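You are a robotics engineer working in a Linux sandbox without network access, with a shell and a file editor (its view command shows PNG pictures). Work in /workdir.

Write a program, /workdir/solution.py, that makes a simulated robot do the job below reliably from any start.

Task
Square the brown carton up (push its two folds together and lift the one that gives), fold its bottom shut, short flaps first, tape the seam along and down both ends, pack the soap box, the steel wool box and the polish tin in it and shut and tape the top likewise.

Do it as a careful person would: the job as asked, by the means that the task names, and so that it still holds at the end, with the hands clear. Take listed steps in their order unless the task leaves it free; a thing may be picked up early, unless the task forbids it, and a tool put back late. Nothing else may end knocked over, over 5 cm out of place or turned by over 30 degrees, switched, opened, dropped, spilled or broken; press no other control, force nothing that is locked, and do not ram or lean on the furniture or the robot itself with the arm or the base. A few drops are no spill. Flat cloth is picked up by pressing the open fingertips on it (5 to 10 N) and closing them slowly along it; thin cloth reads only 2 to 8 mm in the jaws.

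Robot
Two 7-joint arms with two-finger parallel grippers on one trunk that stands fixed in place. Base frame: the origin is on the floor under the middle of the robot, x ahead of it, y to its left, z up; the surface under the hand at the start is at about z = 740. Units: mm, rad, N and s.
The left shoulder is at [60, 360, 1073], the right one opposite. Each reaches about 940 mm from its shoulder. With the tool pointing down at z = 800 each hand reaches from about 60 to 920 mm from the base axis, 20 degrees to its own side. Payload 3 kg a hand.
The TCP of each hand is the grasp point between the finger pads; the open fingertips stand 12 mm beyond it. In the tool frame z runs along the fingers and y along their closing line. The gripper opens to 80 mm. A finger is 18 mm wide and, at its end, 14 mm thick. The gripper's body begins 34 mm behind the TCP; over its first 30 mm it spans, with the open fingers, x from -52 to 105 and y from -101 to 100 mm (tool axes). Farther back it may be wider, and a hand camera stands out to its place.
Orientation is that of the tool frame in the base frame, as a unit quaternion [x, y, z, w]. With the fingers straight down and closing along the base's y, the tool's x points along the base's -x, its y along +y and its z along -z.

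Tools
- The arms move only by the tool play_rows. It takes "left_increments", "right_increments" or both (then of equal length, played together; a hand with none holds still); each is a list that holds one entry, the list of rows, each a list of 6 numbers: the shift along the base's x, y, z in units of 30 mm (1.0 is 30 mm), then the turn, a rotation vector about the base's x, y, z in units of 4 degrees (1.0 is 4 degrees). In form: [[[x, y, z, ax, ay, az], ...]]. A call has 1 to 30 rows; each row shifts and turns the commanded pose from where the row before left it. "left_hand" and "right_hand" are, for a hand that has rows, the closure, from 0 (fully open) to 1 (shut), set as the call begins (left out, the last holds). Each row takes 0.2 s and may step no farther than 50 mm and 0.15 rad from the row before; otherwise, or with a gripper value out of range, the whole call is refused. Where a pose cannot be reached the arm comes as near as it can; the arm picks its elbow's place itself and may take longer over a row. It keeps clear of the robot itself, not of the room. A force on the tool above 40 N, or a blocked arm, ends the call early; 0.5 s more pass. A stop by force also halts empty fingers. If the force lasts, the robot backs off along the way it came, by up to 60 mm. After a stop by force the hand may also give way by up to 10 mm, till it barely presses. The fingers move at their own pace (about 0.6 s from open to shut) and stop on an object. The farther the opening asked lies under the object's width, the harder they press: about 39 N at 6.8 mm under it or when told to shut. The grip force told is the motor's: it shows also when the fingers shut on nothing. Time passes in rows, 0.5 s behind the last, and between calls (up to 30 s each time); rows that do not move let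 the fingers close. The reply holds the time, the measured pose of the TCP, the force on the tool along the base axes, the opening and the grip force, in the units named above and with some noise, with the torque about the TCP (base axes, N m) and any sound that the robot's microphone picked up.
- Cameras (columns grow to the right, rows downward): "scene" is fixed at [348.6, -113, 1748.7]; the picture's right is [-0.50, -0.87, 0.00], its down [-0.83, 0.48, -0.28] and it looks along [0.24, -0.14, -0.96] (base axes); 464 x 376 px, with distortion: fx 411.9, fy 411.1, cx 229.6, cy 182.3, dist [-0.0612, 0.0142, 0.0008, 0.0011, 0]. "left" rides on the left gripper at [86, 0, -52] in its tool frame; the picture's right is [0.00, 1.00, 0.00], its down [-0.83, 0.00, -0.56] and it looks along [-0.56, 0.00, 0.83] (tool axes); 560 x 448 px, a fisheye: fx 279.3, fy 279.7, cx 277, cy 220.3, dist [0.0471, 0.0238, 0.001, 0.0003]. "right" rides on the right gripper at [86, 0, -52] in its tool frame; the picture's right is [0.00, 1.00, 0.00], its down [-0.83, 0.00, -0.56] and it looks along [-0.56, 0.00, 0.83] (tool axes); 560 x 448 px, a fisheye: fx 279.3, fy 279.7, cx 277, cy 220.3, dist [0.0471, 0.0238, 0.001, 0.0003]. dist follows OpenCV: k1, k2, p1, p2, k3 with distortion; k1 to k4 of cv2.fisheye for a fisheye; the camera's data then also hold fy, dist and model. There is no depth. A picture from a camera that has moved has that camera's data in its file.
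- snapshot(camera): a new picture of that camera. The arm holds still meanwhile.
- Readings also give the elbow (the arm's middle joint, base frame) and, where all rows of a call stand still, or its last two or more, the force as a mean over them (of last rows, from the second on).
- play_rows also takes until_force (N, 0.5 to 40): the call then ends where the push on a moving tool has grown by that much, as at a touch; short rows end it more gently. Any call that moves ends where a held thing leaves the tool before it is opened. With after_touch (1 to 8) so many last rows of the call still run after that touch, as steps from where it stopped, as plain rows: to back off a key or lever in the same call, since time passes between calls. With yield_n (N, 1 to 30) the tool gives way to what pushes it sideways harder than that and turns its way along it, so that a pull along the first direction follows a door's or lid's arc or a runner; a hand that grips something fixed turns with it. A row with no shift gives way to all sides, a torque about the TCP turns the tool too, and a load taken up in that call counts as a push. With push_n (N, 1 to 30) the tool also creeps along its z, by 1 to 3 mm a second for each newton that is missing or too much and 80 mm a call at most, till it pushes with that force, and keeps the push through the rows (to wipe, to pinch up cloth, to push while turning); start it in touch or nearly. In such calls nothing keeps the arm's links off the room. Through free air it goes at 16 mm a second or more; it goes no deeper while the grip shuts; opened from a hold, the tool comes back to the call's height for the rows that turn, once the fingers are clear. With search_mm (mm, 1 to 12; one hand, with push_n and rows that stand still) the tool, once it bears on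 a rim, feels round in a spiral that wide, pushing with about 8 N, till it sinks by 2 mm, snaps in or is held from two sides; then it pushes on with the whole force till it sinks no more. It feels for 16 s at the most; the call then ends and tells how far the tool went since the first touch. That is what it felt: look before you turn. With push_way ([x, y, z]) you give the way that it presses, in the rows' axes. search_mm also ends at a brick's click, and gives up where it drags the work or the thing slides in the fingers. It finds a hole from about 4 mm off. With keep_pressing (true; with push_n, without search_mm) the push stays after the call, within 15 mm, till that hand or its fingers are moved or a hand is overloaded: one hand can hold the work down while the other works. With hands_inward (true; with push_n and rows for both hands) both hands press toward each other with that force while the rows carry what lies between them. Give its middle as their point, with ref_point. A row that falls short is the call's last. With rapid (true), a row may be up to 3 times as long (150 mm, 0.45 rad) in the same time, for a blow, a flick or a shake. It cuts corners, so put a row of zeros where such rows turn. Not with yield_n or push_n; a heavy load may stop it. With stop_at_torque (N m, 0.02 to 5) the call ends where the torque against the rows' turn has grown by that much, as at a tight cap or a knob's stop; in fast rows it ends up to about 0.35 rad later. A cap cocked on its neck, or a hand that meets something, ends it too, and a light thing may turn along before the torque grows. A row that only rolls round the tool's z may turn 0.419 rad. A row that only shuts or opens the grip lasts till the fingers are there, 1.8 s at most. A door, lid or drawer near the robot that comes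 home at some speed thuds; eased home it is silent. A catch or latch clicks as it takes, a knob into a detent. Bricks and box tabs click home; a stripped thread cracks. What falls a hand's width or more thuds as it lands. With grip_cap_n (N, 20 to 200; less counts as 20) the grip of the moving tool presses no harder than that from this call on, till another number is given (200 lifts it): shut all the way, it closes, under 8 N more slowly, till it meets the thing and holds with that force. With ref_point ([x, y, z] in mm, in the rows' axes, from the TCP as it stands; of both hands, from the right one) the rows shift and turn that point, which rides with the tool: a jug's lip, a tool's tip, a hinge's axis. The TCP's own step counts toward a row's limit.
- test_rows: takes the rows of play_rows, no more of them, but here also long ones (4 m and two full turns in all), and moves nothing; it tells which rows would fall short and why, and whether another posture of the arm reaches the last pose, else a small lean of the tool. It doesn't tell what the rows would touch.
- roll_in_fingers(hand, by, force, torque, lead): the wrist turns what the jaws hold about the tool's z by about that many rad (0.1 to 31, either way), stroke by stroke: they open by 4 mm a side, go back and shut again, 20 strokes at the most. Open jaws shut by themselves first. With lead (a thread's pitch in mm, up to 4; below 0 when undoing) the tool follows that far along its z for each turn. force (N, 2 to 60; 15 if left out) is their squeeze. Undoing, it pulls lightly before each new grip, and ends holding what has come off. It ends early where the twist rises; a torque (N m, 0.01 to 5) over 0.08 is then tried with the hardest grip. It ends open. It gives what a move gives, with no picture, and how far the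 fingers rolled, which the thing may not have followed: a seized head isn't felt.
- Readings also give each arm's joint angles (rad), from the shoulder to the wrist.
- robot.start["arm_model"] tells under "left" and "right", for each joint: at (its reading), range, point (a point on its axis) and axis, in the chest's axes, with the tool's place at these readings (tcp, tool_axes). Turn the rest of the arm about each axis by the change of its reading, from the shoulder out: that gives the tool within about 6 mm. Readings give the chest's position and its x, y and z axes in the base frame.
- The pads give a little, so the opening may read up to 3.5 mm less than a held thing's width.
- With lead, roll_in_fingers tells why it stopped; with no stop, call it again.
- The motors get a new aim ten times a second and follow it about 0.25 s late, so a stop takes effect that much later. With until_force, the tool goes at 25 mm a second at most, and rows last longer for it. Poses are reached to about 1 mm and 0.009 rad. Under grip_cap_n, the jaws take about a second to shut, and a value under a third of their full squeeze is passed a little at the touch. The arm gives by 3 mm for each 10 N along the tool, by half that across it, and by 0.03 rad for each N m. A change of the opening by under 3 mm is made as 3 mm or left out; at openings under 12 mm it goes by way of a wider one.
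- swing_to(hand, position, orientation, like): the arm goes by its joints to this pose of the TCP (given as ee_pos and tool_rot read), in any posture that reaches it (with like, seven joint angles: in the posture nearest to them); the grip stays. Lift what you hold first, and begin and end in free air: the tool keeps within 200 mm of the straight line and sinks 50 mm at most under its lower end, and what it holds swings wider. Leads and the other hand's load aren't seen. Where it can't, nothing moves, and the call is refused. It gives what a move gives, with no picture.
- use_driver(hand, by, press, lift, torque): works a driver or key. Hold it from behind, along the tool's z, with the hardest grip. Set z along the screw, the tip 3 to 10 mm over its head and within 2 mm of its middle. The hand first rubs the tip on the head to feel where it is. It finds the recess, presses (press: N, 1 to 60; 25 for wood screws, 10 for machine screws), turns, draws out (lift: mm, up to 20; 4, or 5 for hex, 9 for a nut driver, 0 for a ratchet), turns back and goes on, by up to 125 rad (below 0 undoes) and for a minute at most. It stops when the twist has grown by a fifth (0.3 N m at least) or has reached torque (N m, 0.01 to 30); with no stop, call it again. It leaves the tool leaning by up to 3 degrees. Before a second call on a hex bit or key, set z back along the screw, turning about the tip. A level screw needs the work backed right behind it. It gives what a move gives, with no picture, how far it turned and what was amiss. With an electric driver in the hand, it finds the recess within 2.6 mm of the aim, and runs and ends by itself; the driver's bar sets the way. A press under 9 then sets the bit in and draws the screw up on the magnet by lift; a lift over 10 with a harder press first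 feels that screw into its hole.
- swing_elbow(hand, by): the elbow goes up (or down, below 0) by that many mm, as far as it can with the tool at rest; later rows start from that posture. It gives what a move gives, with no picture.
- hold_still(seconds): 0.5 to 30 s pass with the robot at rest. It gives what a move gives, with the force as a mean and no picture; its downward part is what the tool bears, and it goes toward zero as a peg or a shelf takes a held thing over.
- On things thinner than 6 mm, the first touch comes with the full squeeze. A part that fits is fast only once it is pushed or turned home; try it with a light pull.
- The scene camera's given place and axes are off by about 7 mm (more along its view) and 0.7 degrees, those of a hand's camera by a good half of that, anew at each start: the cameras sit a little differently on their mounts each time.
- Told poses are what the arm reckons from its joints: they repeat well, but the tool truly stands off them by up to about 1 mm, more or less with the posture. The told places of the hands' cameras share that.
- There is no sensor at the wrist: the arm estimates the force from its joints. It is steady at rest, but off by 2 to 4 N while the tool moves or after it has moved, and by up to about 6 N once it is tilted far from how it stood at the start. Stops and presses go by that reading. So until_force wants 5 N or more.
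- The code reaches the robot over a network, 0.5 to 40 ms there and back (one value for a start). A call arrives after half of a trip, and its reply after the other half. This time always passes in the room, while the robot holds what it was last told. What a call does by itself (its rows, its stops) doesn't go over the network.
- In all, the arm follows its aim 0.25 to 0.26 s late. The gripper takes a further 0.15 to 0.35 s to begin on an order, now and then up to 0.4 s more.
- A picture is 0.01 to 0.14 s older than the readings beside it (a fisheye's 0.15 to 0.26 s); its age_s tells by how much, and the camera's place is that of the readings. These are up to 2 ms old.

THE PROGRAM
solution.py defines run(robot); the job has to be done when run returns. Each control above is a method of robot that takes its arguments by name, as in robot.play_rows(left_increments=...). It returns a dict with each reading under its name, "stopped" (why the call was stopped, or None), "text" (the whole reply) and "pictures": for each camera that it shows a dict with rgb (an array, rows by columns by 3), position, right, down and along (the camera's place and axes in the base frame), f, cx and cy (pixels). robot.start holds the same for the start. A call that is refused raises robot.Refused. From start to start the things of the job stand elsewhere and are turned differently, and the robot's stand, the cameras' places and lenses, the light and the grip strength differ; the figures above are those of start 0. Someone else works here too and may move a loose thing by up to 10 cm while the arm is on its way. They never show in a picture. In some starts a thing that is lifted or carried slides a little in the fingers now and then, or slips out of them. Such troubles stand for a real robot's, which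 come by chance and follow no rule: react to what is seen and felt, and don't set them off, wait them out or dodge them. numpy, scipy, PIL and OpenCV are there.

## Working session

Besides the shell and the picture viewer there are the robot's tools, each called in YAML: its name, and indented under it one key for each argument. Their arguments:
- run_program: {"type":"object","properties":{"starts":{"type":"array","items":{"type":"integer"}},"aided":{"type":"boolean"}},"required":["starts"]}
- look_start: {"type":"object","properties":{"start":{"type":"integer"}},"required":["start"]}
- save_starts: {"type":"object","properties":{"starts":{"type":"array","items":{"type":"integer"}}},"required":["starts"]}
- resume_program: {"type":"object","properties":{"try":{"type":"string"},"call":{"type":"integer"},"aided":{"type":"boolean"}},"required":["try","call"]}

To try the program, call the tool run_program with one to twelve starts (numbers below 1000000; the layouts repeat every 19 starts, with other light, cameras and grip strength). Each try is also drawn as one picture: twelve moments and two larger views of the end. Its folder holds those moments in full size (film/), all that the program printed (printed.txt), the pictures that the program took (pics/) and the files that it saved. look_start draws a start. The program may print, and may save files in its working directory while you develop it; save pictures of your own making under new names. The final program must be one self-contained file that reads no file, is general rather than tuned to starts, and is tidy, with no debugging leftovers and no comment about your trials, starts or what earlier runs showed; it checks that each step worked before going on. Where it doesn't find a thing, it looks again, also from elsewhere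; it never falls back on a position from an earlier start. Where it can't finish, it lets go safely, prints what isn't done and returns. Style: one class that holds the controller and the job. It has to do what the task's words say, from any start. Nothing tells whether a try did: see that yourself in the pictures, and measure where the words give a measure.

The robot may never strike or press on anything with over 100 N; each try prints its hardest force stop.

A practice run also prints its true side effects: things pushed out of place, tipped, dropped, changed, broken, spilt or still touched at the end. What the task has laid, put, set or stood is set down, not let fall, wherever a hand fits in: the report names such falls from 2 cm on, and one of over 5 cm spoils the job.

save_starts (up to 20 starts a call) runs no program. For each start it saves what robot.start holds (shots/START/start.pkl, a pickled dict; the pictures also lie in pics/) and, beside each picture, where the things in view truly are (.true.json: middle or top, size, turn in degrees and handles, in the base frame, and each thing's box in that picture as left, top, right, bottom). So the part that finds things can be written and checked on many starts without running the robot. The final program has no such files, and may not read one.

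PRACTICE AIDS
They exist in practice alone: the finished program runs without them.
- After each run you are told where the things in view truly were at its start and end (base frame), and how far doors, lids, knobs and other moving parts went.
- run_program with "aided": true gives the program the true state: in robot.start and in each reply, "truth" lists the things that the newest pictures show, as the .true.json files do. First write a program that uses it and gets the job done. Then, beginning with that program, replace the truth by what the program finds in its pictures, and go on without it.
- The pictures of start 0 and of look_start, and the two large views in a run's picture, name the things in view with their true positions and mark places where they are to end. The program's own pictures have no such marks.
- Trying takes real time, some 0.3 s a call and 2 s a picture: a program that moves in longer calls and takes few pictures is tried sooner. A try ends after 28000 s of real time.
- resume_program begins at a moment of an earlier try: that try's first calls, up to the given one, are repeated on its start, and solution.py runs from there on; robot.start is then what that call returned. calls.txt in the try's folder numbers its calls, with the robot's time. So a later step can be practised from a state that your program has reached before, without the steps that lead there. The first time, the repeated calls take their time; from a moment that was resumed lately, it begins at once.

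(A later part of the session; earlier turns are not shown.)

```bash
cd /workdir && cat dev/d_job.py
```

```text
    # ---------------------------------------------------------------- the carton's frame

    @property
    def along(self):
        return heading(self.yaw)

    @property
    def across(self):
        return heading(self.yaw + 90)

    def at(self, along, across, up):
        return self.centre + along * self.along + across * self.across + up * Z

    def lookout(self, hand, height):
        """A pose from which this hand's camera looks down on the work from the robot's side."""
        side = 1 if hand == 'left' else -1
        return self.work_spot[0] + [-85, 140 * side, height], turn(Z, -40 * side) @ DOWN

    def stand_by(self, height, *hands):
        hands = hands or HANDS
        self.move({hand: self.lookout(hand, height) for hand in hands}, grip={hand: 80 for hand in hands})
        for hand in hands:
            self.settle(hand)

    # ---------------------------------------------------------------- the goods

    def pick(self, name, lean=0):
        """Lifts a good with the left hand, whose fingers lean by `lean` toward the camera's side."""
        length, width, height = GOODS[name]
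        for _ in range(2):
            centre, yaw = self.find_good(name)
            side = heading(150 if length == width else 140 + wrap(yaw - 140, 180))
            grasp = placed(centre + (height - 15) * Z, tool(side * sin(lean) - Z * cos(lean), side))
            self.move({'left': shifted(grasp, 80 * Z)}, grip={'left': width + 20}, rest=0)
        self.move({'left': grasp}, step=16)
        self.grip(left=0)
        self.move(self.by(left=80 * Z), step=25)
        return side

    def put_aside(self, name):
        spot = self.aside[name]
        self.pick(name)
        down = placed(spot + (GOODS[name][2] - 14) * Z, DOWN)
        self.move({'left': shifted(down, 80 * Z)}, {'left': shifted(down, 20 * Z)}, rest=0)
        self.move({'left': down}, step=8)
        self.grip(left=GOODS[name][1] + 20)
        self.move(self.by(left=110 * Z), rest=0)
        self.goods[name] = spot, 0.0

    def inside(self, along, across, up, lean, tilt=0):
        """A pose of the left hand in the carton. Tilted, its fingers reach farther to one end."""
        rot = tool(self.across * sin(lean) - Z * cos(lean), self.across)
        return placed(self.at(along, across, BOARD + up), turn(self.across, -tilt) @ rot)

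    def pack(self, name, end, lean, across):
        """Sets a good on the carton's floor: in the middle (end = 0), or slid to an end (1 or -1)."""
        _, width, height = GOODS[name]
        self.pick(name, lean)
        tilt = 18 * abs(end)
        up = (height - 15) * cos(tilt) + width / 2 * sin(tilt) + 3
        down = self.inside(24 * end, across, up, lean, tilt * end)
        over = shifted(down, 200 * Z)
        self.move(self.by(left=150 * Z, right=-200 * Y), {'left': over}, rest=0)
        self.move({'left': shifted(down, 25 * Z)}, step=20, rest=0)
        self.move({'left': down}, step=8)
        self.grip(left=width + (18 if end else 10))
        self.move(self.by(left=35 * Z), step=12)
        if end:
            behind = self.inside(-13 * end, across, 27, lean, -13 * end)
            self.move({'left': self.inside(0, across, 65, lean)}, {'left': shifted(behind, 30 * Z)}, grip={'left': 0}, step=10, twist=5)
            self.move({'left': behind}, {'left': self.inside(4 * end, across, 24, lean)}, step=6, twist=4)
            self.grip(left=32)
            self.grip(left=64)
            self.move({'left': self.inside(0, across, 30, lean)}, rest=0)
        self.move(self.by(left=(over[0][2] - self.aim['left'][0][2]) * Z), step=25, rest=0)
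        self.stand_by(296)

    # ---------------------------------------------------------------- setting the carton up

    def at_fold(self, hand, along, up, lean, across=0):
        """A pose with both fingertips against a fold of the flat carton, leaning outward."""
        inward = self.along if hand == 'left' else -self.along
        rot = tool(inward * sin(lean) - Z * cos(lean), -inward)
        return placed(self.at(along, across, up), rot, (-9, 0, TIP))

    def slide_flat(self):
        """Presses on the flat carton with both hands and slides it to where there is room."""
        def press(up):
            return {'left': placed(self.at(-60, 0, 8 + up), tool(-Z, -self.along)),
                    'right': placed(self.at(190, 0, 12.5 + up), tool(-Z, self.along))}
        self.move(press(130), press(12), grip={'left': 70, 'right': 70}, rest=0)
        self.move(press(-3), step=2)
        self.centre, self.yaw = self.flat_spot, -90.0
        self.move(press(-3), step=12, twist=2)
        self.move(press(50), step=15, rest=0)

    def square_up(self):
        """Pushes the folds together, lifts the right one and bends the walls on, so that they keep square."""
        def left(back, lean=0, up=0):
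            return {'left': self.at_fold('left', LEFT_FOLD - back, 18 * sin(lean) + 2.2 + up, lean)}

        def right(angle, push, down=0):
            return {'right': self.at_fold('right', 110 + 150 * cos(angle) - push, 4 + 150 * sin(angle) - down, 15)}

        self.move(*[{**left(9, up=up), **right(2, -10, -up)} for up in (45, 8)], grip={'left': 45, 'right': 45})
        self.move({**left(9), **right(2, -10)}, {**left(-6), **right(2, 6)}, *[right(angle, 6) for angle in (5, 8, 12)], step=2.5)
        self.move(right(20, 4), {**left(-1), **right(30, 3)}, right(40, 3), right(50, 3),
                  *[{**left((angle - 60) / 4, angle - 60), **right(angle, 3, 1)} for angle in (60, 70, 80, 90)], step=8)
        self.move({**left(16, 30), **right(101, 3, 2)}, {**left(38, 30), **right(112, 1, 3)}, step=6)
        self.move(left(160, 25, 90), step=25, rest=0)
        self.move(*[right(angle, 0, 0.5) for angle in (120, 128, 135)], step=6)
        self.wait(12)
        self.move(*[right(angle, 0, -3) for angle in (125, 115, 105, 95)], right(90, -10, -10), step=8, rest=0)
        self.move(self.by(left=120 * Z, right=50 * Z + 20 * self.along), step=30, rest=0)
        self.stand_by(330)

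    def roll_over(self, inward, half, hold, pivot, angle, lift, start):
        """Squeezes the carton between two walls and turns it a quarter about the line between the hands.

        The left hand pushes along `inward`; the fingers touch `half` to either side of `hold`. The carton
        turns about `pivot`, which goes up by lift(part of the turn). The hands point `start` off down.
        """
        way = turn(inward, start) @ -Z

        def squeeze(gap, part=0.0, up=0.0):
            station, rolled = {}, turn(inward, angle * part)
            for hand, push in zip(HANDS, (inward, -inward)):
                rot = tool(push * cos(24) + way * sin(24), -way)
                p, _ = placed(hold - push * (half + gap), rot, (9, 0, TIP))
                station[hand] = pivot + rolled @ (p - pivot) + (lift(part) + up) * Z, rolled @ rot
            return station

        self.move(squeeze(55, up=170), squeeze(12), grip={'left': 64, 'right': 64}, rest=0)
        self.move(squeeze(-3.5), step=4)
        self.move(*[squeeze(-3.5, part, 12) for part in np.linspace(0, 1, 16)], step=14, rest=0)
        self.move(squeeze(-3.5, 1, 1), step=4)
        self.move(squeeze(12, 1, 1), step=5, rest=0)
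        self.move(squeeze(60, 1, 160), rest=0)
        self.stand_by(370)

    def quarter_turn(self, inward, half, below, behind, hold=(0, 0), start=-45):
        """Rolls the carton's top away from the robot. Its middle is `below` over the table and will be `behind`."""
        away = np.cross(Z, inward)
        pivot = self.centre + below * Z
        self.roll_over(inward, half, pivot + hold[0] * away + hold[1] * Z, pivot, -90,
                       lambda part: below * (cos(90 * part) - 1) + behind * sin(90 * part), -start)

    def stand_bottom_up(self):
        self.quarter_turn(self.along, HALF_L + BOARD / 2, HALF_W + BOARD / 2, HALF_TUBE, (0, 8), -35)
        self.yaw += 180

    def carry_to(self):
        """Pinches the near long flap and carries the standing carton just over the table."""
        def pinch(up):
            return {'left': (self.at(0, HALF_W, 2 * HALF_TUBE - 18 + up), tool(-Z, self.along))}
        self.move({**pinch(70), **self.by(right=-170 * Y)}, grip={'left': 40}, rest=0)
        self.move(pinch(0), step=15)
        self.grip(left=0)
        self.move(pinch(14), step=7, rest=0)
        self.centre, self.yaw = self.work_spot
        self.move(pinch(14), step=15, twist=5)
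        self.move(pinch(0), step=5)
        self.grip(left=40)
        self.move(pinch(70), step=25, rest=0)
        self.stand_by(370)

    def turn_upright(self):
        half_wall, half_length = LONG_WALL / 2 + BOARD / 2, HALF_L + BOARD / 2
        self.quarter_turn(-self.across, HALF_W + BOARD / 2, HALF_TUBE, half_length)
        self.quarter_turn(-self.across, HALF_W + BOARD / 2, half_length, half_wall, (-12, 0), -62)

    # ---------------------------------------------------------------- the flaps

    def fold_short_flaps(self, rim, overbend):
        """Bends both short flaps far into the carton and holds them, so that they spring back to level."""
        def press(angle, gap=0.0, radius=None):
            station = {}
            radius = radius or np.interp(angle, [0, 90], [58, 40])
            for hand, inward in (('left', -self.along), ('right', self.along)):
                steep = 90 if hand == 'left' else 76
                rot = tool(inward * cos(steep) - Z * sin(steep), np.cross(inward, Z))
                spread = inward * sin(steep) + Z * cos(steep)
                outer = Z * sin(angle) - inward * cos(angle)
                touch = (self.centre - inward * HALF_L + (rim - BOARD) * Z + radius * (inward * sin(angle) + Z * cos(angle))
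                         + outer * (BOARD / 2 + gap + max(0, -14 * spread @ outer, 20 - 0.35 * (angle + 90 - steep))))
                station[hand] = placed(touch - 40 * spread, rot)
            return station

        self.move(press(0, 6, 92), press(0, 6), grip={'left': 80, 'right': 80}, step=35, rest=0)
        self.move(*[press(angle) for angle in np.linspace(0, overbend, 22)])
        self.wait(12)
        self.move(*[press(angle) for angle in np.linspace(overbend, 60, 9)], press(25, 5, 100), rest=0)
        self.stand_by(rim + 193)

    def on_long_flap(self, hand, rim, angle, radius, gap=0.0, face=1, steep=42):
        """A pose with both fingertips on a long flap's outer (face = 1) or inner (face = -1) side."""
        inward = -self.across if hand == 'left' else self.across
        rot = tool(inward * cos(steep) - Z * sin(steep), -inward)
        normal = face * (Z * sin(angle) - inward * cos(angle))
        touch = self.centre - inward * HALF_W + rim * Z + radius * (inward * sin(angle) + Z * cos(angle))
        return placed(touch + normal * (BOARD / 2 + gap + 9 * abs(rot[:, 0] @ normal)), rot)

    def spread_long_flaps(self, rim):
        def press(angle, radius=58, gap=0):
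            return {hand: self.on_long_flap(hand, rim, angle, radius, gap, -1, 60) for hand in HANDS}
        self.move(press(0, 130, 5), press(0, 95, 18), grip={'left': 60, 'right': 60}, rest=0)
        self.move(press(0, gap=18), *[press(angle, 58 + angle / 8) for angle in np.linspace(0, -75, 13)], step=10)
        self.wait(5)
        self.move(press(-50, 55), press(-25, 60), press(-15, 130), step=25, rest=0)
        self.stand_by(rim + 193)

    def holding(self, rim, along, across, skew, steep, press):
        """A pose of the open left hand that presses on the shut top, its fingers' line `skew` off the seam."""
        inward = heading(self.yaw - 90 + skew)
        rot = tool(inward * cos(steep) - Z * sin(steep), -inward)
        return placed(self.at(along, across, rim + BOARD / 2 - press), rot, (9, 0, TIP))

    def fold_long_flaps(self, rim, first):
        """Folds both long flaps down from the angle `first` and leaves the left hand holding them both."""
        def press(angle, gap=-1.0):
            radius = np.interp(angle, [-50, 0, 90], [66, 60, 40])
            steep = np.interp(angle, [-50, 0, 90], [55, 55, 48])
            return {hand: self.on_long_flap(hand, rim, angle, radius, gap, 1, steep) for hand in HANDS}
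        outside = press(first, 12)
        self.move({hand: shifted(outside[hand], 90 * Z + side * 20 * self.across) for hand, side in zip(HANDS, (1, -1))},
                  {hand: shifted(outside[hand], side * 20 * self.across) for hand, side in zip(HANDS, (1, -1))},
                  outside, grip={'left': 80, 'right': 80}, step=35, rest=0)
        self.move(*[press(angle) for angle in np.arange(first, 91, 5)], press(90, -5))
        self.wait(3)
        self.move(self.by(left=50 * Z + 10 * self.across), {'left': self.holding(rim, -48, 6, 26, 60, -50)}, step=20, rest=0)
        self.move({'left': self.holding(rim, -48, 0, 26, 60, -8)}, step=8, rest=0)
        self.move({'left': self.holding(rim, -48, 0, 26, 60, 6)}, step=3)
        self.move(self.by(right=20 * Z), self.by(right=90 * Z - 80 * self.across), step=15, rest=0)

    # ---------------------------------------------------------------- taping

    def gun_grasp(self):
        centre, yaw = self.gun
        return centre + GUN_AXIS * Z + turn(Z, yaw) @ GUN_GRIP, turn(Z, yaw) @ DOWN

    def take_gun(self):
        self.gun = self.find_gun()
        grasp = self.gun_grasp()
        self.move({'right': shifted(grasp, 150 * Z)}, {'right': shifted(grasp, 45 * Z)}, grip={'right': 50}, rest=0)
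        self.move({'right': grasp}, step=12)
        self.grip(right=0)
        self.move(self.by(right=40 * Z), step=12, rest=0)
        self.move(self.by(right=220 * Z + 30 * Y), step=35, rest=0)
        self.roller = DOWN.T @ (GUN_ROLLER - GUN_GRIP)

    def return_gun(self):
        grasp = self.gun_grasp()
        self.move({'right': shifted(grasp, 300 * Z + 30 * Y)}, {'right': shifted(grasp, 25 * Z)}, step=35, twist=7, rest=0)
        self.move({'right': grasp}, step=6)
        self.grip(right=50)
        self.move(self.by(right=45 * Z), step=15, rest=0)
        self.move(self.by(right=200 * Z + 30 * Y), rest=0)
        self.stand_by(330)

    def roll(self, *points, step=6, twist=4.5, rest=1):
        """Leads the gun's roller through points (along, up from the shut top, slope of the handle)."""
        stations = []
        for along, up, slope in points:
            rot = tool(self.across, Z * sin(slope) - self.along * cos(slope))
            stations.append({'right': placed(self.at(along, 0, self.rim + BOARD / 2 + up), rot, self.roller)})
        self.move(*stations, step=step, twist=twist, rest=rest)
        if self.width('right') > 25:
            raise Trouble('the tape gun twisted in the fingers')

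    def feel(self, along, up, slope, push):
        """Pushes the roller into a face by the vector `push` and returns where the face stops it."""
        aim = np.array([along, up]) + push
        for _ in range(4):
            self.roll((*aim, slope), step=2.5, rest=3)
            p, rot = self.pose('right')
            felt = np.array([self.along, Z]) @ (p + rot @ self.roller - self.at(0, 0, self.rim + BOARD / 2))
            if (aim - felt) @ unit(push) > 0.55 * np.linalg.norm(push):
                return felt
            aim += 0.6 * np.array(push)
        raise Trouble('the roller did not meet the carton')

    def tape(self, rim):
        """Rolls the tape up the far wall, along the seam and down the near wall, and cuts it there."""
        self.rim = rim
        end = HALF_L + BOARD / 2 + ROLLER
        self.roll((end - 30, 70, 84), (end + 12, 20, 84), step=35, twist=7, rest=0)
        self.roll((end + 12, -49, 84), step=20, rest=0)
        far = self.feel(end, -49, 84, (-7.0, 0))[0]
        self.roll((far - 8, -45, 84), (far - 8, -12, 84), rest=0)
        self.roll((far - 4, -2, 84), (far, 6, 83), (far - 8, 16, 80), (far - 18, 18, 76), step=4, rest=0)
        top = self.feel(far - 18, ROLLER, 76, (0, -3.5))[1]
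        self.roll((100, top - 3.5, 75), (60, top - 3.5, 72), step=5)
        self.move(self.by(left=16 * Z), {'left': self.holding(rim, 0, 54, 0, 46, -10)}, step=12, rest=0)
        self.move({'left': self.holding(rim, 0, 54, 0, 46, 7)}, step=3)
        self.roll((-30, top - 4, 58), (-108, top - 5, 42), step=10)
        self.roll((7 - end, top - 3, 42), (-3 - end, top - 8, 42), (-4 - end, top - 30, 42), step=4, rest=0)
        near = self.feel(-end, top - 30, 42, (5.0, 0))[0]
        self.roll((near + 5, -26, 42), (near + 5, -47, 42), step=5)
        for slope in (50, 53, 56, 59):
            self.roll((near + 4, -47, slope))
            if 'snap' in self.heard:
                break
        self.roll((-end - 25, -40, slope), step=10, rest=0)
        self.roll((-end - 25, 50, 70), step=25, rest=0)
        self.move(self.by(left=20 * Z), step=10, rest=0)
        self.move(self.by(left=110 * Z + 110 * self.across), rest=0)

    def steps(self):
        def shut(rim, overbend, first):
            return [(self.fold_short_flaps, rim, overbend), (self.fold_long_flaps, rim, first),
                    (self.take_gun,), (self.tape, rim), (self.return_gun,)]
        high, low = FLAP + LONG_WALL, LONG_WALL + BOARD / 2
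        return [(self.survey,), *[(self.put_aside, name) for name in GOODS], (self.slide_flat,), (self.square_up,),
                (self.stand_bottom_up,), (self.carry_to,), *shut(high, 147, 0),
                (self.turn_upright,), (self.spread_long_flaps, low),
                (self.pack, 'polish tin', 1, 33, 42), (self.pack, 'soap box', -1, 25, 21), (self.pack, 'steel wool box', 0, 25, 21),
                *shut(low, 146, -46)]
```

```bash
cd /workdir && cat dev/y_dev.py dev/z_run.py && cat rs mk.sh lg && cat pt.py t1.py
```

```text
# ======================================================================== development harness
import pickle, os, time, traceback
np.set_printoptions(precision=1, suppress=True, linewidth=250)


class Tap:
    """wraps the robot: numbers and records every call"""
    def __init__(s, robot, n=0):
        s._r = robot; s.start = robot.start; s.Refused = robot.Refused; s.n = n; s.tag = ''; s.rec = []; s.T = {}; s.o = dict(robot.start); s.take(robot.start); s.owner = None
    def take(s, o):
        s.o.update(o)
        for t in o.get('truth') or []: s.T[t['name']] = t
    def __getattr__(s, name):
        f = getattr(s._r, name)
        def g(**k):
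            s.n += 1
            try: o = f(**k)
            except s.Refused as e:
                log('   REFUSED@%d' % s.n, name, e); raise
            s.take(o)
            s.rec.append((s.n, s.tag, name, k, {a: b for a, b in o.items() if a != 'pictures'}))
            if name == 'snapshot':
                c = k['camera']; pickle.dump(o, open('snap_%03d_%s.pkl' % (s.n, c), 'wb'))
            elif name != 'test_rows': s.state(o)
            return o
        return g
    def state(s, o):
        T = {t['name']: t for t in o.get('truth') or []}; c = T.get('brown carton')
        t = '%s @%d ' % (s.tag[:9], s.n)
        for h in HANDS:
            q = np.array(o[h + '_joint angles']); lim = np.array(LIM); m = np.minimum(q - lim[:, 0], lim[:, 1] - q)
            t += '%s F%s w%.0f%s ' % (h[0].upper(), str(np.round(o[h + '_force']).astype(int).tolist()).replace(' ', ''), o[h + '_width'], ' j%d:%.2f' % (m.argmin() + 1, m.min()) if m.min() < 0.2 else '')
        if c: t += '| %s y%.0f t%s ' % (str([int(v) for v in c['centre']]).replace(' ', ''), c.get('yaw'), c.get('tilt'))
        g = lambda *ns: ','.join('%d' % T['brown carton ' + n]['now'] if 'brown carton ' + n in T else '?' for n in ns)
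        t += 'B' + g(*[a + ' bottom flap' for a in ('back', 'front', 'left', 'right')]) + ' T' + g(*[a + ' top flap' for a in ('back', 'front', 'left', 'right')]) + ' W' + g('left wall')
        log(t)
        for l in o['text'].split('\n'):
            if not l.startswith(('left_', 'right_', 'chest', 't:', 'left joints', 'right joints', 'stops so')): log('   note:', l[:300])
LIM = [[-2.86234, 2.86234], [-1.72788, 1.72788], [-2.86234, 2.86234], [0.10472, 3.03687], [-2.86234, 2.86234], [-0.57596, 3.12414], [-3.64774, 2.07694]]


def log(*a):
    with open('log.txt', 'a') as f: print(*a, file=f)


INSPECT = True


class Dev(Packer):
    def true(s, n):
        t = s.robot.T.get(n) or LAYOUT[n]
        return np.array([*t['centre'][:2], TABLE], float), float(t['yaw'])
    def shot(s, *cams):
        for c in cams: s.robot.snapshot(camera=c)
    def goods_state(s):
        log('   goods', *['%s %s y%s t%s;' % (n[:4], s.robot.T[n]['centre'], s.robot.T[n].get('yaw'), s.robot.T[n].get('tilt')) for n in list(GOODS) + ['red tape gun'] if n in s.robot.T])


class Aided(Dev):
    def survey(s):
        s.goods = {n: s.true(n) for n in GOODS}; s.gun = s.true('red tape gun'); s.centre, s.yaw = s.true('brown carton')
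        G = s.gun[0]; wx, wy, psi = WORK(G)
        s.work_spot = np.array([wx, wy, 740.]), psi
        s.flat_spot = np.array([wx, max(wy, G[1] + 450), 740.]); y = s.flat_spot[1] + 340
        s.aside = {n: np.array([max(G[0] - 170, 440) + 110 * (k % 2), y + 120 * (k // 2) + 60 * (k % 2), 740.]) for k, n in enumerate(GOODS)}
        s.stand_by(300); s.move(s.by(right=-200*Y))
    def square_up(s):
        s.centre, s.yaw = s.true('brown carton'); Packer.square_up(s)
    def locate(s):
        s.shot('left', 'right'); T = s.robot.T; l, r = (np.array(T['brown carton %s wall' % w]['centre'], float) for w in ('left', 'right'))
        f, b = (np.array(T[w]['centre'], float) for w in ('brown carton', 'brown carton back wall'))
        c = (l + r + f + b) / 4; c[2] = TABLE; yaw = s.yaw + wrap(np.degrees(np.arctan2(*(l - r)[1::-1])) - s.yaw, 180)
        log('   located: off', c - s.centre, round(yaw - s.yaw, 1)); s.centre, s.yaw = c, yaw
    def stand_bottom_up(s): s.locate(); Packer.stand_bottom_up(s)
    def carry_to(s): s.locate(); Packer.carry_to(s)
    def fold_short_flaps(s, *a): s.locate(); Packer.fold_short_flaps(s, *a)
    def fold_long_flaps(s, *a): s.locate(); Packer.fold_long_flaps(s, *a)
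    def tape(s, *a): s.locate(); Packer.tape(s, *a)
    def turn_upright(s): s.locate(); Packer.turn_upright(s)
    def spread_long_flaps(s, *a): s.locate(); Packer.spread_long_flaps(s, *a)
    def pack(s, *a): s.locate(); Packer.pack(s, *a)
    def return_gun(s):
        Packer.return_gun(s); s.locate(); rim = s.robot.T['brown carton']['centre'][2] + 50.5 - TABLE
        if INSPECT:
            for way in (1, -1):
                inward = -s.across * cos(35) - way * s.along * sin(35)
                eye = placed(s.at(200 * way, 120, rim + 60), tool(inward * cos(65) - Z * sin(65), -inward), (86, 0, -52))
                s.move({'left': shifted(eye, 50 * Z), 'right': shifted(s.lookout('right', 330), -200 * Y)}, {'left': eye}); s.shot('left')
                s.stand_by(330)
    def find_good(s, n): return s.true(n)
    def find_gun(s): return s.true('red tape gun')


def drive(robot, cls, resume=None, first=0, last=99, after=None):
    global LAYOUT, START
    import sys; sys.path.insert(0, '/workdir'); import lay
    START = int(os.getcwd().split('start')[-1].split('_')[0]) if 'start' in os.getcwd() else robot.layout
    LAYOUT = lay.layout(START); states = {}
    tap = Tap(robot); p = cls(tap)
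    if resume:
        states = pickle.load(open('/workdir/runs/%s_start%d/states.pkl' % (resume, START), 'rb'))
        tap.n, saved, T = states[first]; p.__dict__.update(saved); tap.T = {**T, **tap.T}
    try:
        for i, (f, *a) in enumerate(p.steps()):
            if i < first: continue
            states[i] = pickle.loads(pickle.dumps((tap.n, {k: v for k, v in p.__dict__.items() if k not in ('robot', 'readings')}, tap.T)))
            log('== step %d %s %s after call %d t=%.0f' % (i, f.__name__, a, tap.n, tap.o['t']))
            if i > last: break
            tap.tag = f.__name__
            try: f(*a)
            except Trouble as e:
                if 'left the tool' not in str(e): raise
                log('RETRY'); p.wait(1); f(*a)
            if after: after(p, i, f.__name__)
    except Exception as e:
        log('FAILED', traceback.format_exc()[-900:] if not isinstance(e, Trouble) else e); p.shot('scene', 'left', 'right')
    pickle.dump(states, open('states.pkl', 'wb')); pickle.dump(tap.rec, open('rec.pkl', 'wb'))
    return p


def restore(robot, cls, run, step, n):
    global LAYOUT, START
    import sys; sys.path.insert(0, '/workdir'); import lay
    START = int(os.getcwd().split('start')[-1].split('_')[0]); LAYOUT = lay.layout(START)
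    tap = Tap(robot); p = cls(tap); aim = dict(p.aim)
    _, saved, T = pickle.load(open('/workdir/runs/%s_start%d/states.pkl' % (run, START), 'rb'))[step]
    p.__dict__.update(saved); tap.T = {**T, **tap.T}; tap.n = n; p.aim = aim
    return p


def WORK(G):
    wx = max(525, G[0] - 135)
    return wx, 8, 11.0


RESUME = dict(resume=None, first=0, last=99)


def run(robot):
    drive(robot, Aided, **RESUME, after=lambda p, i, n: (p.goods_state(), n == 'return_gun' and p.shot('left', 'right')) if n in ('put_aside', 'pack', 'return_gun') else None)
#!/bin/bash
# rs RUN FIRST LAST  -> solution.py that resumes
cd /workdir; sed -i "s/^RESUME = .*/RESUME = dict(resume=$( [ "$1" = - ] && echo None || echo \'$1\' ), first=$2, last=$3)/" dev/z_run.py; ./mk.sh $(cat parts) y_dev z_run
#!/bin/bash
cd /workdir; rm -f solution.py; for f in "$@"; do cat dev/$f.py >> solution.py; done; python3 -m py_compile solution.py
#!/usr/bin/env python3
# lg RUN START [fromstep] [tostep] [v]   only changes are shown unless v
import sys,re
a=sys.argv; lo=int(a[3]) if len(a)>3 else 0; hi=int(a[4]) if len(a)>4 else 99; v=len(a)>5; s=0; last=None; lastF=None
for l in open('/workdir/runs/%s_start%s/log.txt'%(a[1],a[2])):
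    l=re.sub(r' +',' ',l.rstrip()).replace('[ ','['); l=re.sub(r'\.0\b','',l)
    if l.startswith('== step'): s=int(l.split()[2])
    if not lo<=s<=hi or l.endswith('as far as the arm can: row 1'): continue
    m=re.match(r'\S* @(\d+) L F\[(.*?)\] (.*?) R F\[(.*?)\] (w\S+(?: j\S+)?) (.*)',l)
    if not m: print(l); continue
    n,fl,wl,fr,wr,rest=m.groups(); F=[int(x) for x in (fl+','+fr).split(',')]; parts=rest.replace('| ','').split()
    new=[p for p in parts if (last is None or p not in last) and '?' not in p]; last=parts if '?' not in rest or last is None else last+new
    o=''
    for h,f,w,k in(('L',fl,wl,0),('R',fr,wr,3)):
        if v or lastF is None or max(abs(x-y) for x,y in zip(F[k:k+3],lastF[k:k+3]))>=(6 if max(map(abs,F[k:k+3]))<7 else 3) or 'j' in w: o+=' %s%s %s'%(h,f,w)
    lastF=F
    if o or new: print('@'+n+o,*new)
"""offline perception tests"""
import pickle,glob,numpy as np,cv2,sys,time,lay
np.set_printoptions(precision=1,suppress=True,linewidth=200)
exec(''.join(open(f'dev/{f}.py').read() for f in open('parts').read().split()))
class R: pass
def packer(o):
    r=R(); r.start=o; return Packer(r)
NAMES={'flat carton':'brown carton','tape gun':'red tape gun'}
def snaps(run):
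    """yields call, tag, picture, truth(accumulated), packer"""
    rec=pickle.load(open('runs/%s/rec.pkl'%run,'rb')); T={}; p=None
    for n,tag,name,k,o in rec:
        T.update({t['name']:t for t in o.get('truth') or []})
        if 'left_ee_pos' in o:
            if p is None: p=packer(o)
            p.readings.update(o)
        if name=='snapshot' and p:
            c=k['camera']; yield n,tag,p.develop(c,pickle.load(open('runs/%s/snap_%03d_%s.pkl'%(run,n,c),'rb'))['pictures'][c]),dict(T),p
def draw(p,pic,boxes,sc=1.2):
    im=cv2.resize(np.ascontiguousarray(pic['rgb'][...,::-1]),None,fx=sc,fy=sc,interpolation=cv2.INTER_CUBIC); P=[]
    for c,A,h in boxes:
        for ax,a,b in itertools.product((0,2),(-1,1),(-1,1)):
            P+=[c+A@(np.insert([float(a),b],ax,t)*h) for t in np.linspace(-1,1,int(h[ax]/3))]
    P=np.array(P)
    for u in (p.project(pic,P[p.visible(pic,P,boxes)])+0.5)*sc-0.5: cv2.circle(im,tuple(np.rint(u).astype(int).tolist()),0,(255,255,0),-1)
    return im[::-1,::-1]
from pt import *
for i in range(19):
    st=pickle.load(open('shots/%d/start.pkl'%i,'rb')); p=packer(st); pics=[p.develop(c,q) for c,q in st['pictures'].items()]; T=lay.layout(i); o='%2d'%i; t0=time.time()
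    for n in LOOKS:
        f=p.sightings(n,pics); t=T[NAMES.get(n,n)]
        if not f: o+=' | none'; continue
        m,c,y=f[0]
        if n=='flat carton' and abs(wrap(y-t['yaw']))>90: c=c+150*heading(y)
        o+=' | %.1f %3.0f %2.0f'%(m,np.linalg.norm(c[:2]-t['centre'][:2]),0 if 'tin' in n else abs(wrap(y-t['yaw'],360 if 'gun' in n else 180)))
    print(o,'%.1fs'%(time.time()-t0))
```

```bash
cd /workdir && cat m1.py mock.py sc2.py; ls runs; ls runs/031_start0 | head -80
```

```text
import sys,numpy as np,mock,lay
from scipy.spatial.transform import Rotation as Rot
src=''.join(open(f'dev/{f}.py').read() for f in ('a_head','b_motion','d_job')); exec(src)
FOOT=dict(enumerate([750,860,880,690,850,695,810,870,870,790,800,895,840,820,800,850,880,825,665]))
class M(Packer):
    def survey(s):
        T=s.T; f=lambda n:(np.array([*T[n]['centre'][:2],740.]),T[n]['yaw'])
        s.goods={n:f(n) for n in GOODS}; s.gun=f('red tape gun'); s.centre,s.yaw=f('brown carton')
        G=s.gun[0]; wx,wy,psi=s.W; s.work_spot=np.array([wx,wy,740.]),psi
        s.flat_spot=np.array([wx,max(wy,G[1]+450),740.]); y=s.flat_spot[1]+340
        s.aside={n:np.array([max(G[0]-170,440)+110*(k%2),y+120*(k//2)+60*(k%2),740.]) for k,n in enumerate(GOODS)}
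        s.stand_by(300); s.move(s.by(right=-200*Y))
    def find_good(s,n): return s.goods[n]
    def feel(s,a,u,sl,push): s.roll((a+push[0],u+push[1],sl)); return a,u
    def find_gun(s): return s.gun
def go(i,W,only=False,last=99,quiet=False):
    r=mock.Mock(i); m=M(r); m.T=lay.layout(i); m.W=W; G=np.array(m.T['red tape gun']['centre'],float)
    r.obst={'gun':(G,turn(Z,10),np.array([153,63,29])),'leaf':(np.array([FOOT[i]+67,G[1]+370,873]),turn(Y,27),np.array([2,260,149])),'cloth':(np.array([G[0]+189,G[1]+766,775]),np.eye(3),np.array([90,100,36]))}
    for k,(f,*a) in enumerate(m.steps()):
        if k>last: break
        r.tag='%d %s'%(k,f.__name__[:12]); f(*a)
    if not quiet: print('==',i,W,'wall',m.gun[0][1]-175,'t',int(r.t),'calls',r.calls); r.report(only)
    return r
def show(r,k,every=6):
    for t,ql,qr,S in [x for x in r.trace if x[0].startswith('%d '%k)][::every]: print(ql,qr)
"""offline kinematic mock: joint margins and capsule clearances per step"""
import numpy as np, kin, pickle, sys, inspect
from scipy.spatial.transform import Rotation as Rot
np.set_printoptions(precision=2,suppress=True,linewidth=200)
def seg(a,b,r,n): return [np.r_[a+(b-a)*t,r] for t in np.linspace(0,1,n)]
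HAND=np.array([[0,y,-z,20 if abs(y)>50 else 27] for y in (-81,-54,-27,0,27,54,81) for z in (57,85)]+[[96,0,-71,18],[55,0,-88,6],[-38,0,-60,14],[-38,0,-72,14],[48,48,-136,22]],float)
GUN=np.array([[u,0,0,16] for u in range(-10,110,20)]+[[-76+27*np.cos(t),24.5+27*np.sin(t),0,32] for t in np.arange(6)*1.047],float)
def spheres(arm,q,gun=False):
    p,R,P,A=arm.fk(q); S=[]
    if arm.h=='left': A=-A
    S+=seg(P[0],P[2],65,5)+seg(P[3]-A[3]*55,P[3]+A[3]*55,62,3)
    S+=seg(P[4]-A[4]*330,P[4]-A[4]*210,60,3)+seg(P[4]-A[4]*200-A[5]*-80,P[4]-A[5]*-80,32,5)+seg(P[4]-A[5]*10,P[4]+A[5]*70,52,3)
    S+=seg(p-R[:,2]*150,p-R[:,2]*260,48,4)
    H=np.vstack([HAND,GUN]) if gun else HAND
    return np.vstack([S,np.c_[p+H[:,:3]@R.T,H[:,3]]])
NAMES=['upper']*5+['elbow']*3+['fore']*8+['wrist']*3+['l7']*4+['bar']*14+['cam']*2+['block']*2+['bulge']+['handle']*6+['roll']*6
class Mock:
    class Refused(Exception): pass
    def __init__(s,i):
        s.start=pickle.load(open(f'/workdir/shots/{i}/start.pkl','rb')); s.arm={h:kin.Arm(h) for h in ('left','right')}
        s.q={h:np.array(s.start[h+'_joint angles']) for h in s.arm}
        s.cmd={h:(np.array(s.start[h+'_ee_pos']),Rot.from_quat(s.start[h+'_tool_rot']).as_matrix()) for h in s.arm}
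        s.w={h:80 for h in s.arm}; s.t=0; s.rec={}; s.tag='start'; s.calls=0; s.trace=[]; s.obst={}
    def reply(s,text=''):
        o={'stopped':None,'text':text,'t':s.t}
        for h in s.arm:
            o.update({h+'_ee_pos':s.cmd[h][0],h+'_tool_rot':Rot.from_matrix(s.cmd[h][1]).as_quat(),h+'_force':[0,0,0],h+'_moment':[0,0,0],h+'_width':s.w[h],h+'_joint angles':s.q[h].copy()})
        return o
    def low(s,k,v,info):
        r=s.rec.setdefault(s.tag,{'t':s.t})
        if k not in r or v<r[k][0]: r[k]=(v,info)
    def check(s):
        S={h:spheres(s.arm[h],s.q[h],h=='right' and s.w[h]==0) for h in s.arm}; L,R=S['left'],S['right']
        D=np.linalg.norm(L[:,None,:3]-R[None,:,:3],axis=2)-L[:,None,3]-R[None,:,3]; i,j=np.unravel_index(D.argmin(),D.shape)
        s.low('arms',D.min(),NAMES[i]+'/'+NAMES[j]); y=R[:,1]-R[:,3]; s.low('ymin',y.min(),NAMES[y.argmin()])
        for h in s.arm:
            m=s.arm[h].margin(s.q[h]); s.low(h[0]+'m',m.min(),'j%d'%(m.argmin()+1)); z=S[h][:,2]-S[h][:,3]-740; s.low('z',z.min(),h[0]+NAMES[z.argmin()])
        if s.obst:
            for h in s.arm:
                for nm,(c,R,half) in s.obst.items():
                    if nm=='gun' and h=='right' and s.tag[:4] in('take','tape','retu'): continue
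                    d=np.linalg.norm(np.maximum(np.abs((S[h][:,:3]-c)@R)-half,0),axis=1)-S[h][:,3]; s.low('obs',d.min(),nm+'/'+h[0]+NAMES[d.argmin()])
        s.trace.append((s.tag,s.q['left'].copy(),s.q['right'].copy(),S))
    def play_rows(s,**k):
        n=max(len(k.get(h+'_increments',[[]])[0]) for h in s.arm); s.calls+=1
        for i in range(n):
            moved=False
            for h in s.arm:
                if h+'_increments' not in k: continue
                r=np.array(k[h+'_increments'][0][i]); assert np.linalg.norm(r[:3])*30<=50 and np.radians(np.linalg.norm(r[3:])*4)<=0.15,(s.tag,r)
                if h+'_hand' in k: s.w[h]=80*(1-k[h+'_hand'])
                if np.abs(r).max()<1e-6: continue
                moved=True; s.cmd[h]=(s.cmd[h][0]+30*r[:3],Rot.from_rotvec(r[3:]*4,degrees=True).as_matrix()@s.cmd[h][1])
                q0=s.q[h]; s.q[h],e=s.arm[h].ik(q0,*s.cmd[h]); s.low(h[0]+'err',-e,''); s.low('dq',-np.abs(q0-s.q[h]).max(),h[0])
            if moved: s.check()
        s.t+=n*0.2+0.5
        return s.reply()
    def swing_elbow(s,hand,by):
        A=s.arm[hand]; q=s.q[hand]; s.calls+=1; s.t+=2
        for _ in range(60):
            p,R,P,Ax=A.fk(q); J=np.vstack([np.cross(Ax,p-P).T/1000,0.3*Ax.T]); n=np.linalg.svd(J)[2][-1]
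            best=max((A.ik(q+d*0.06*n,*s.cmd[hand]) for d in (1,-1)),key=lambda c:A.fk(c[0])[2][3][2]-1000*(c[1]>0.5 or A.margin(c[0]).min()<min(0.03,A.margin(q).min())))
            if A.fk(best[0])[2][3][2]<=P[3][2]+0.05 or best[1]>0.5: break
            q=s.q[hand]=best[0]
        d=np.random.choice([-1,1])
        for _ in range(np.random.randint(s.wobble+1)):
            p,R,P,Ax=A.fk(q); J=np.vstack([np.cross(Ax,p-P).T/1000,0.3*Ax.T]); n=np.linalg.svd(J)[2][-1]; n*=np.sign(n[0])
            q=s.q[hand]=A.ik(q+d*0.1*n,*s.cmd[hand])[0]
        s.check(); return s.reply()
    def swing_to(s,hand,position,orientation,like):
        A=s.arm[hand]; s.cmd[hand]=(np.array(position),Rot.from_quat(orientation).as_matrix()); q=np.array(like); s.calls+=1; s.t+=1.5
        for _ in range(4): q=A.ik(q+0.7*(np.array(like)-q),*s.cmd[hand])[0]
        s.q[hand]=q; s.check(); return s.reply()
    wobble=0
    def report(s,only=False):
        for t,r in s.rec.items():
            r.setdefault('dq',(0,''))
            bad=min(r.get('lerr',[0])[0],r.get('rerr',[0])[0])<-1 or r['arms'][0]<25 or min(r['lm'][0],r['rm'][0])<0.12 or r['z'][0]<5 or r['dq'][0]<-0.5 or r['obs'][0]<15
            if only and not bad: continue
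            print('%s %-16s t%4.0f L %.2f %s R %.2f %s err %.0f/%.0f arms %4.0f %-11s ymin %4.0f %-5s z %3.0f %-6s dq %.2f%s obs %3.0f %s'%('!' if bad else ' ',t,r['t'],*r['lm'],*r['rm'],-r.get('lerr',[0])[0],-r.get('rerr',[0])[0],*r['arms'],*r['ymin'],*r['z'],-r['dq'][0],r['dq'][1],*r['obs']))
"""sc2.py steps N variant...   variant = python statements run in m1's namespace; W=(wy,psi) nominal"""
import m1,mock,lay,sys,numpy as np
from multiprocessing import Pool
steps=eval(sys.argv[1]); N=int(sys.argv[2])
def f(a):
    v,k=a; np.random.seed(k); m1.W=(20,10); m1.WX=(520,600); exec(v,m1.__dict__); U=np.random.uniform
    r=mock.Mock(9); r.wobble=7; m=m1.M(r); m.T=lay.layout(9); wx=np.interp(k%4,[0,1,3],[m1.WX[0],m1.WX[0]+10,m1.WX[1]]); m.W=(wx,*m1.W); m.survey(); m.stand_by(296)
    m.centre,m.yaw=m.work_spot[0]+[U(-8,8),U(-10,10),0],m.W[1]+U(-2,2); r.rec={}
    for i,(fn,*a) in enumerate(m.steps()):
        if i in steps: r.tag=str(i); fn(*a)
    return r.rec
if __name__=='__main__':
    for v in sys.argv[3:]:
        with Pool(2) as p: R=p.map(f,[(v,k) for k in range(N)])
        print(v)
        for t in R[0]:
            o='  '+t
            for key in ('lm','rm','arms','dq'):
                L=sorted(r[t][key] for r in R); o+=' | %s %.2f %s (%.2f, %.2f)'%(key,*L[0],L[len(L)//4][0],L[len(L)//2][0])
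            print(o)
002_start0
003_start0
004_start9
005_start9
006_start9
007_start9
008_start9
009_start9
010_start9
011_start9
012_start9
013_start9
014_start0
014_start11
014_start12
014_start17
014_start18
014_start7
015_start9
016_start9
017_start9
018_start9
019_start0
020_start11
020_start18
020_start7
020_start9
021_start9
022_start9
023_start9
024_start9
025_start9
026_start9
027_start9
028_start9
029_start9
030_start9
031_start0
031_start11
031_start18
031_start7
calls.txt
film
film.png
log.txt
pics
printed.txt
rec.pkl
snap_050_left.pkl
snap_051_right.pkl
snap_061_left.pkl
snap_062_right.pkl
snap_074_left.pkl
snap_075_right.pkl
snap_084_left.pkl
snap_085_right.pkl
snap_098_left.pkl
snap_099_right.pkl
snap_126_left.pkl
snap_127_right.pkl
snap_129_left.pkl
snap_134_left.pkl
snap_138_left.pkl
snap_139_right.pkl
snap_140_left.pkl
snap_141_right.pkl
snap_160_left.pkl
snap_161_right.pkl
snap_169_left.pkl
snap_170_right.pkl
snap_190_left.pkl
snap_191_right.pkl
snap_211_left.pkl
snap_212_right.pkl
snap_227_left.pkl
snap_228_right.pkl
snap_237_left.pkl
snap_238_right.pkl
snap_251_left.pkl
snap_252_right.pkl
snap_281_left.pkl
snap_282_right.pkl
snap_284_left.pkl
snap_289_left.pkl
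snap_293_left.pkl
snap_294_right.pkl
solution.py
states.pkl
```

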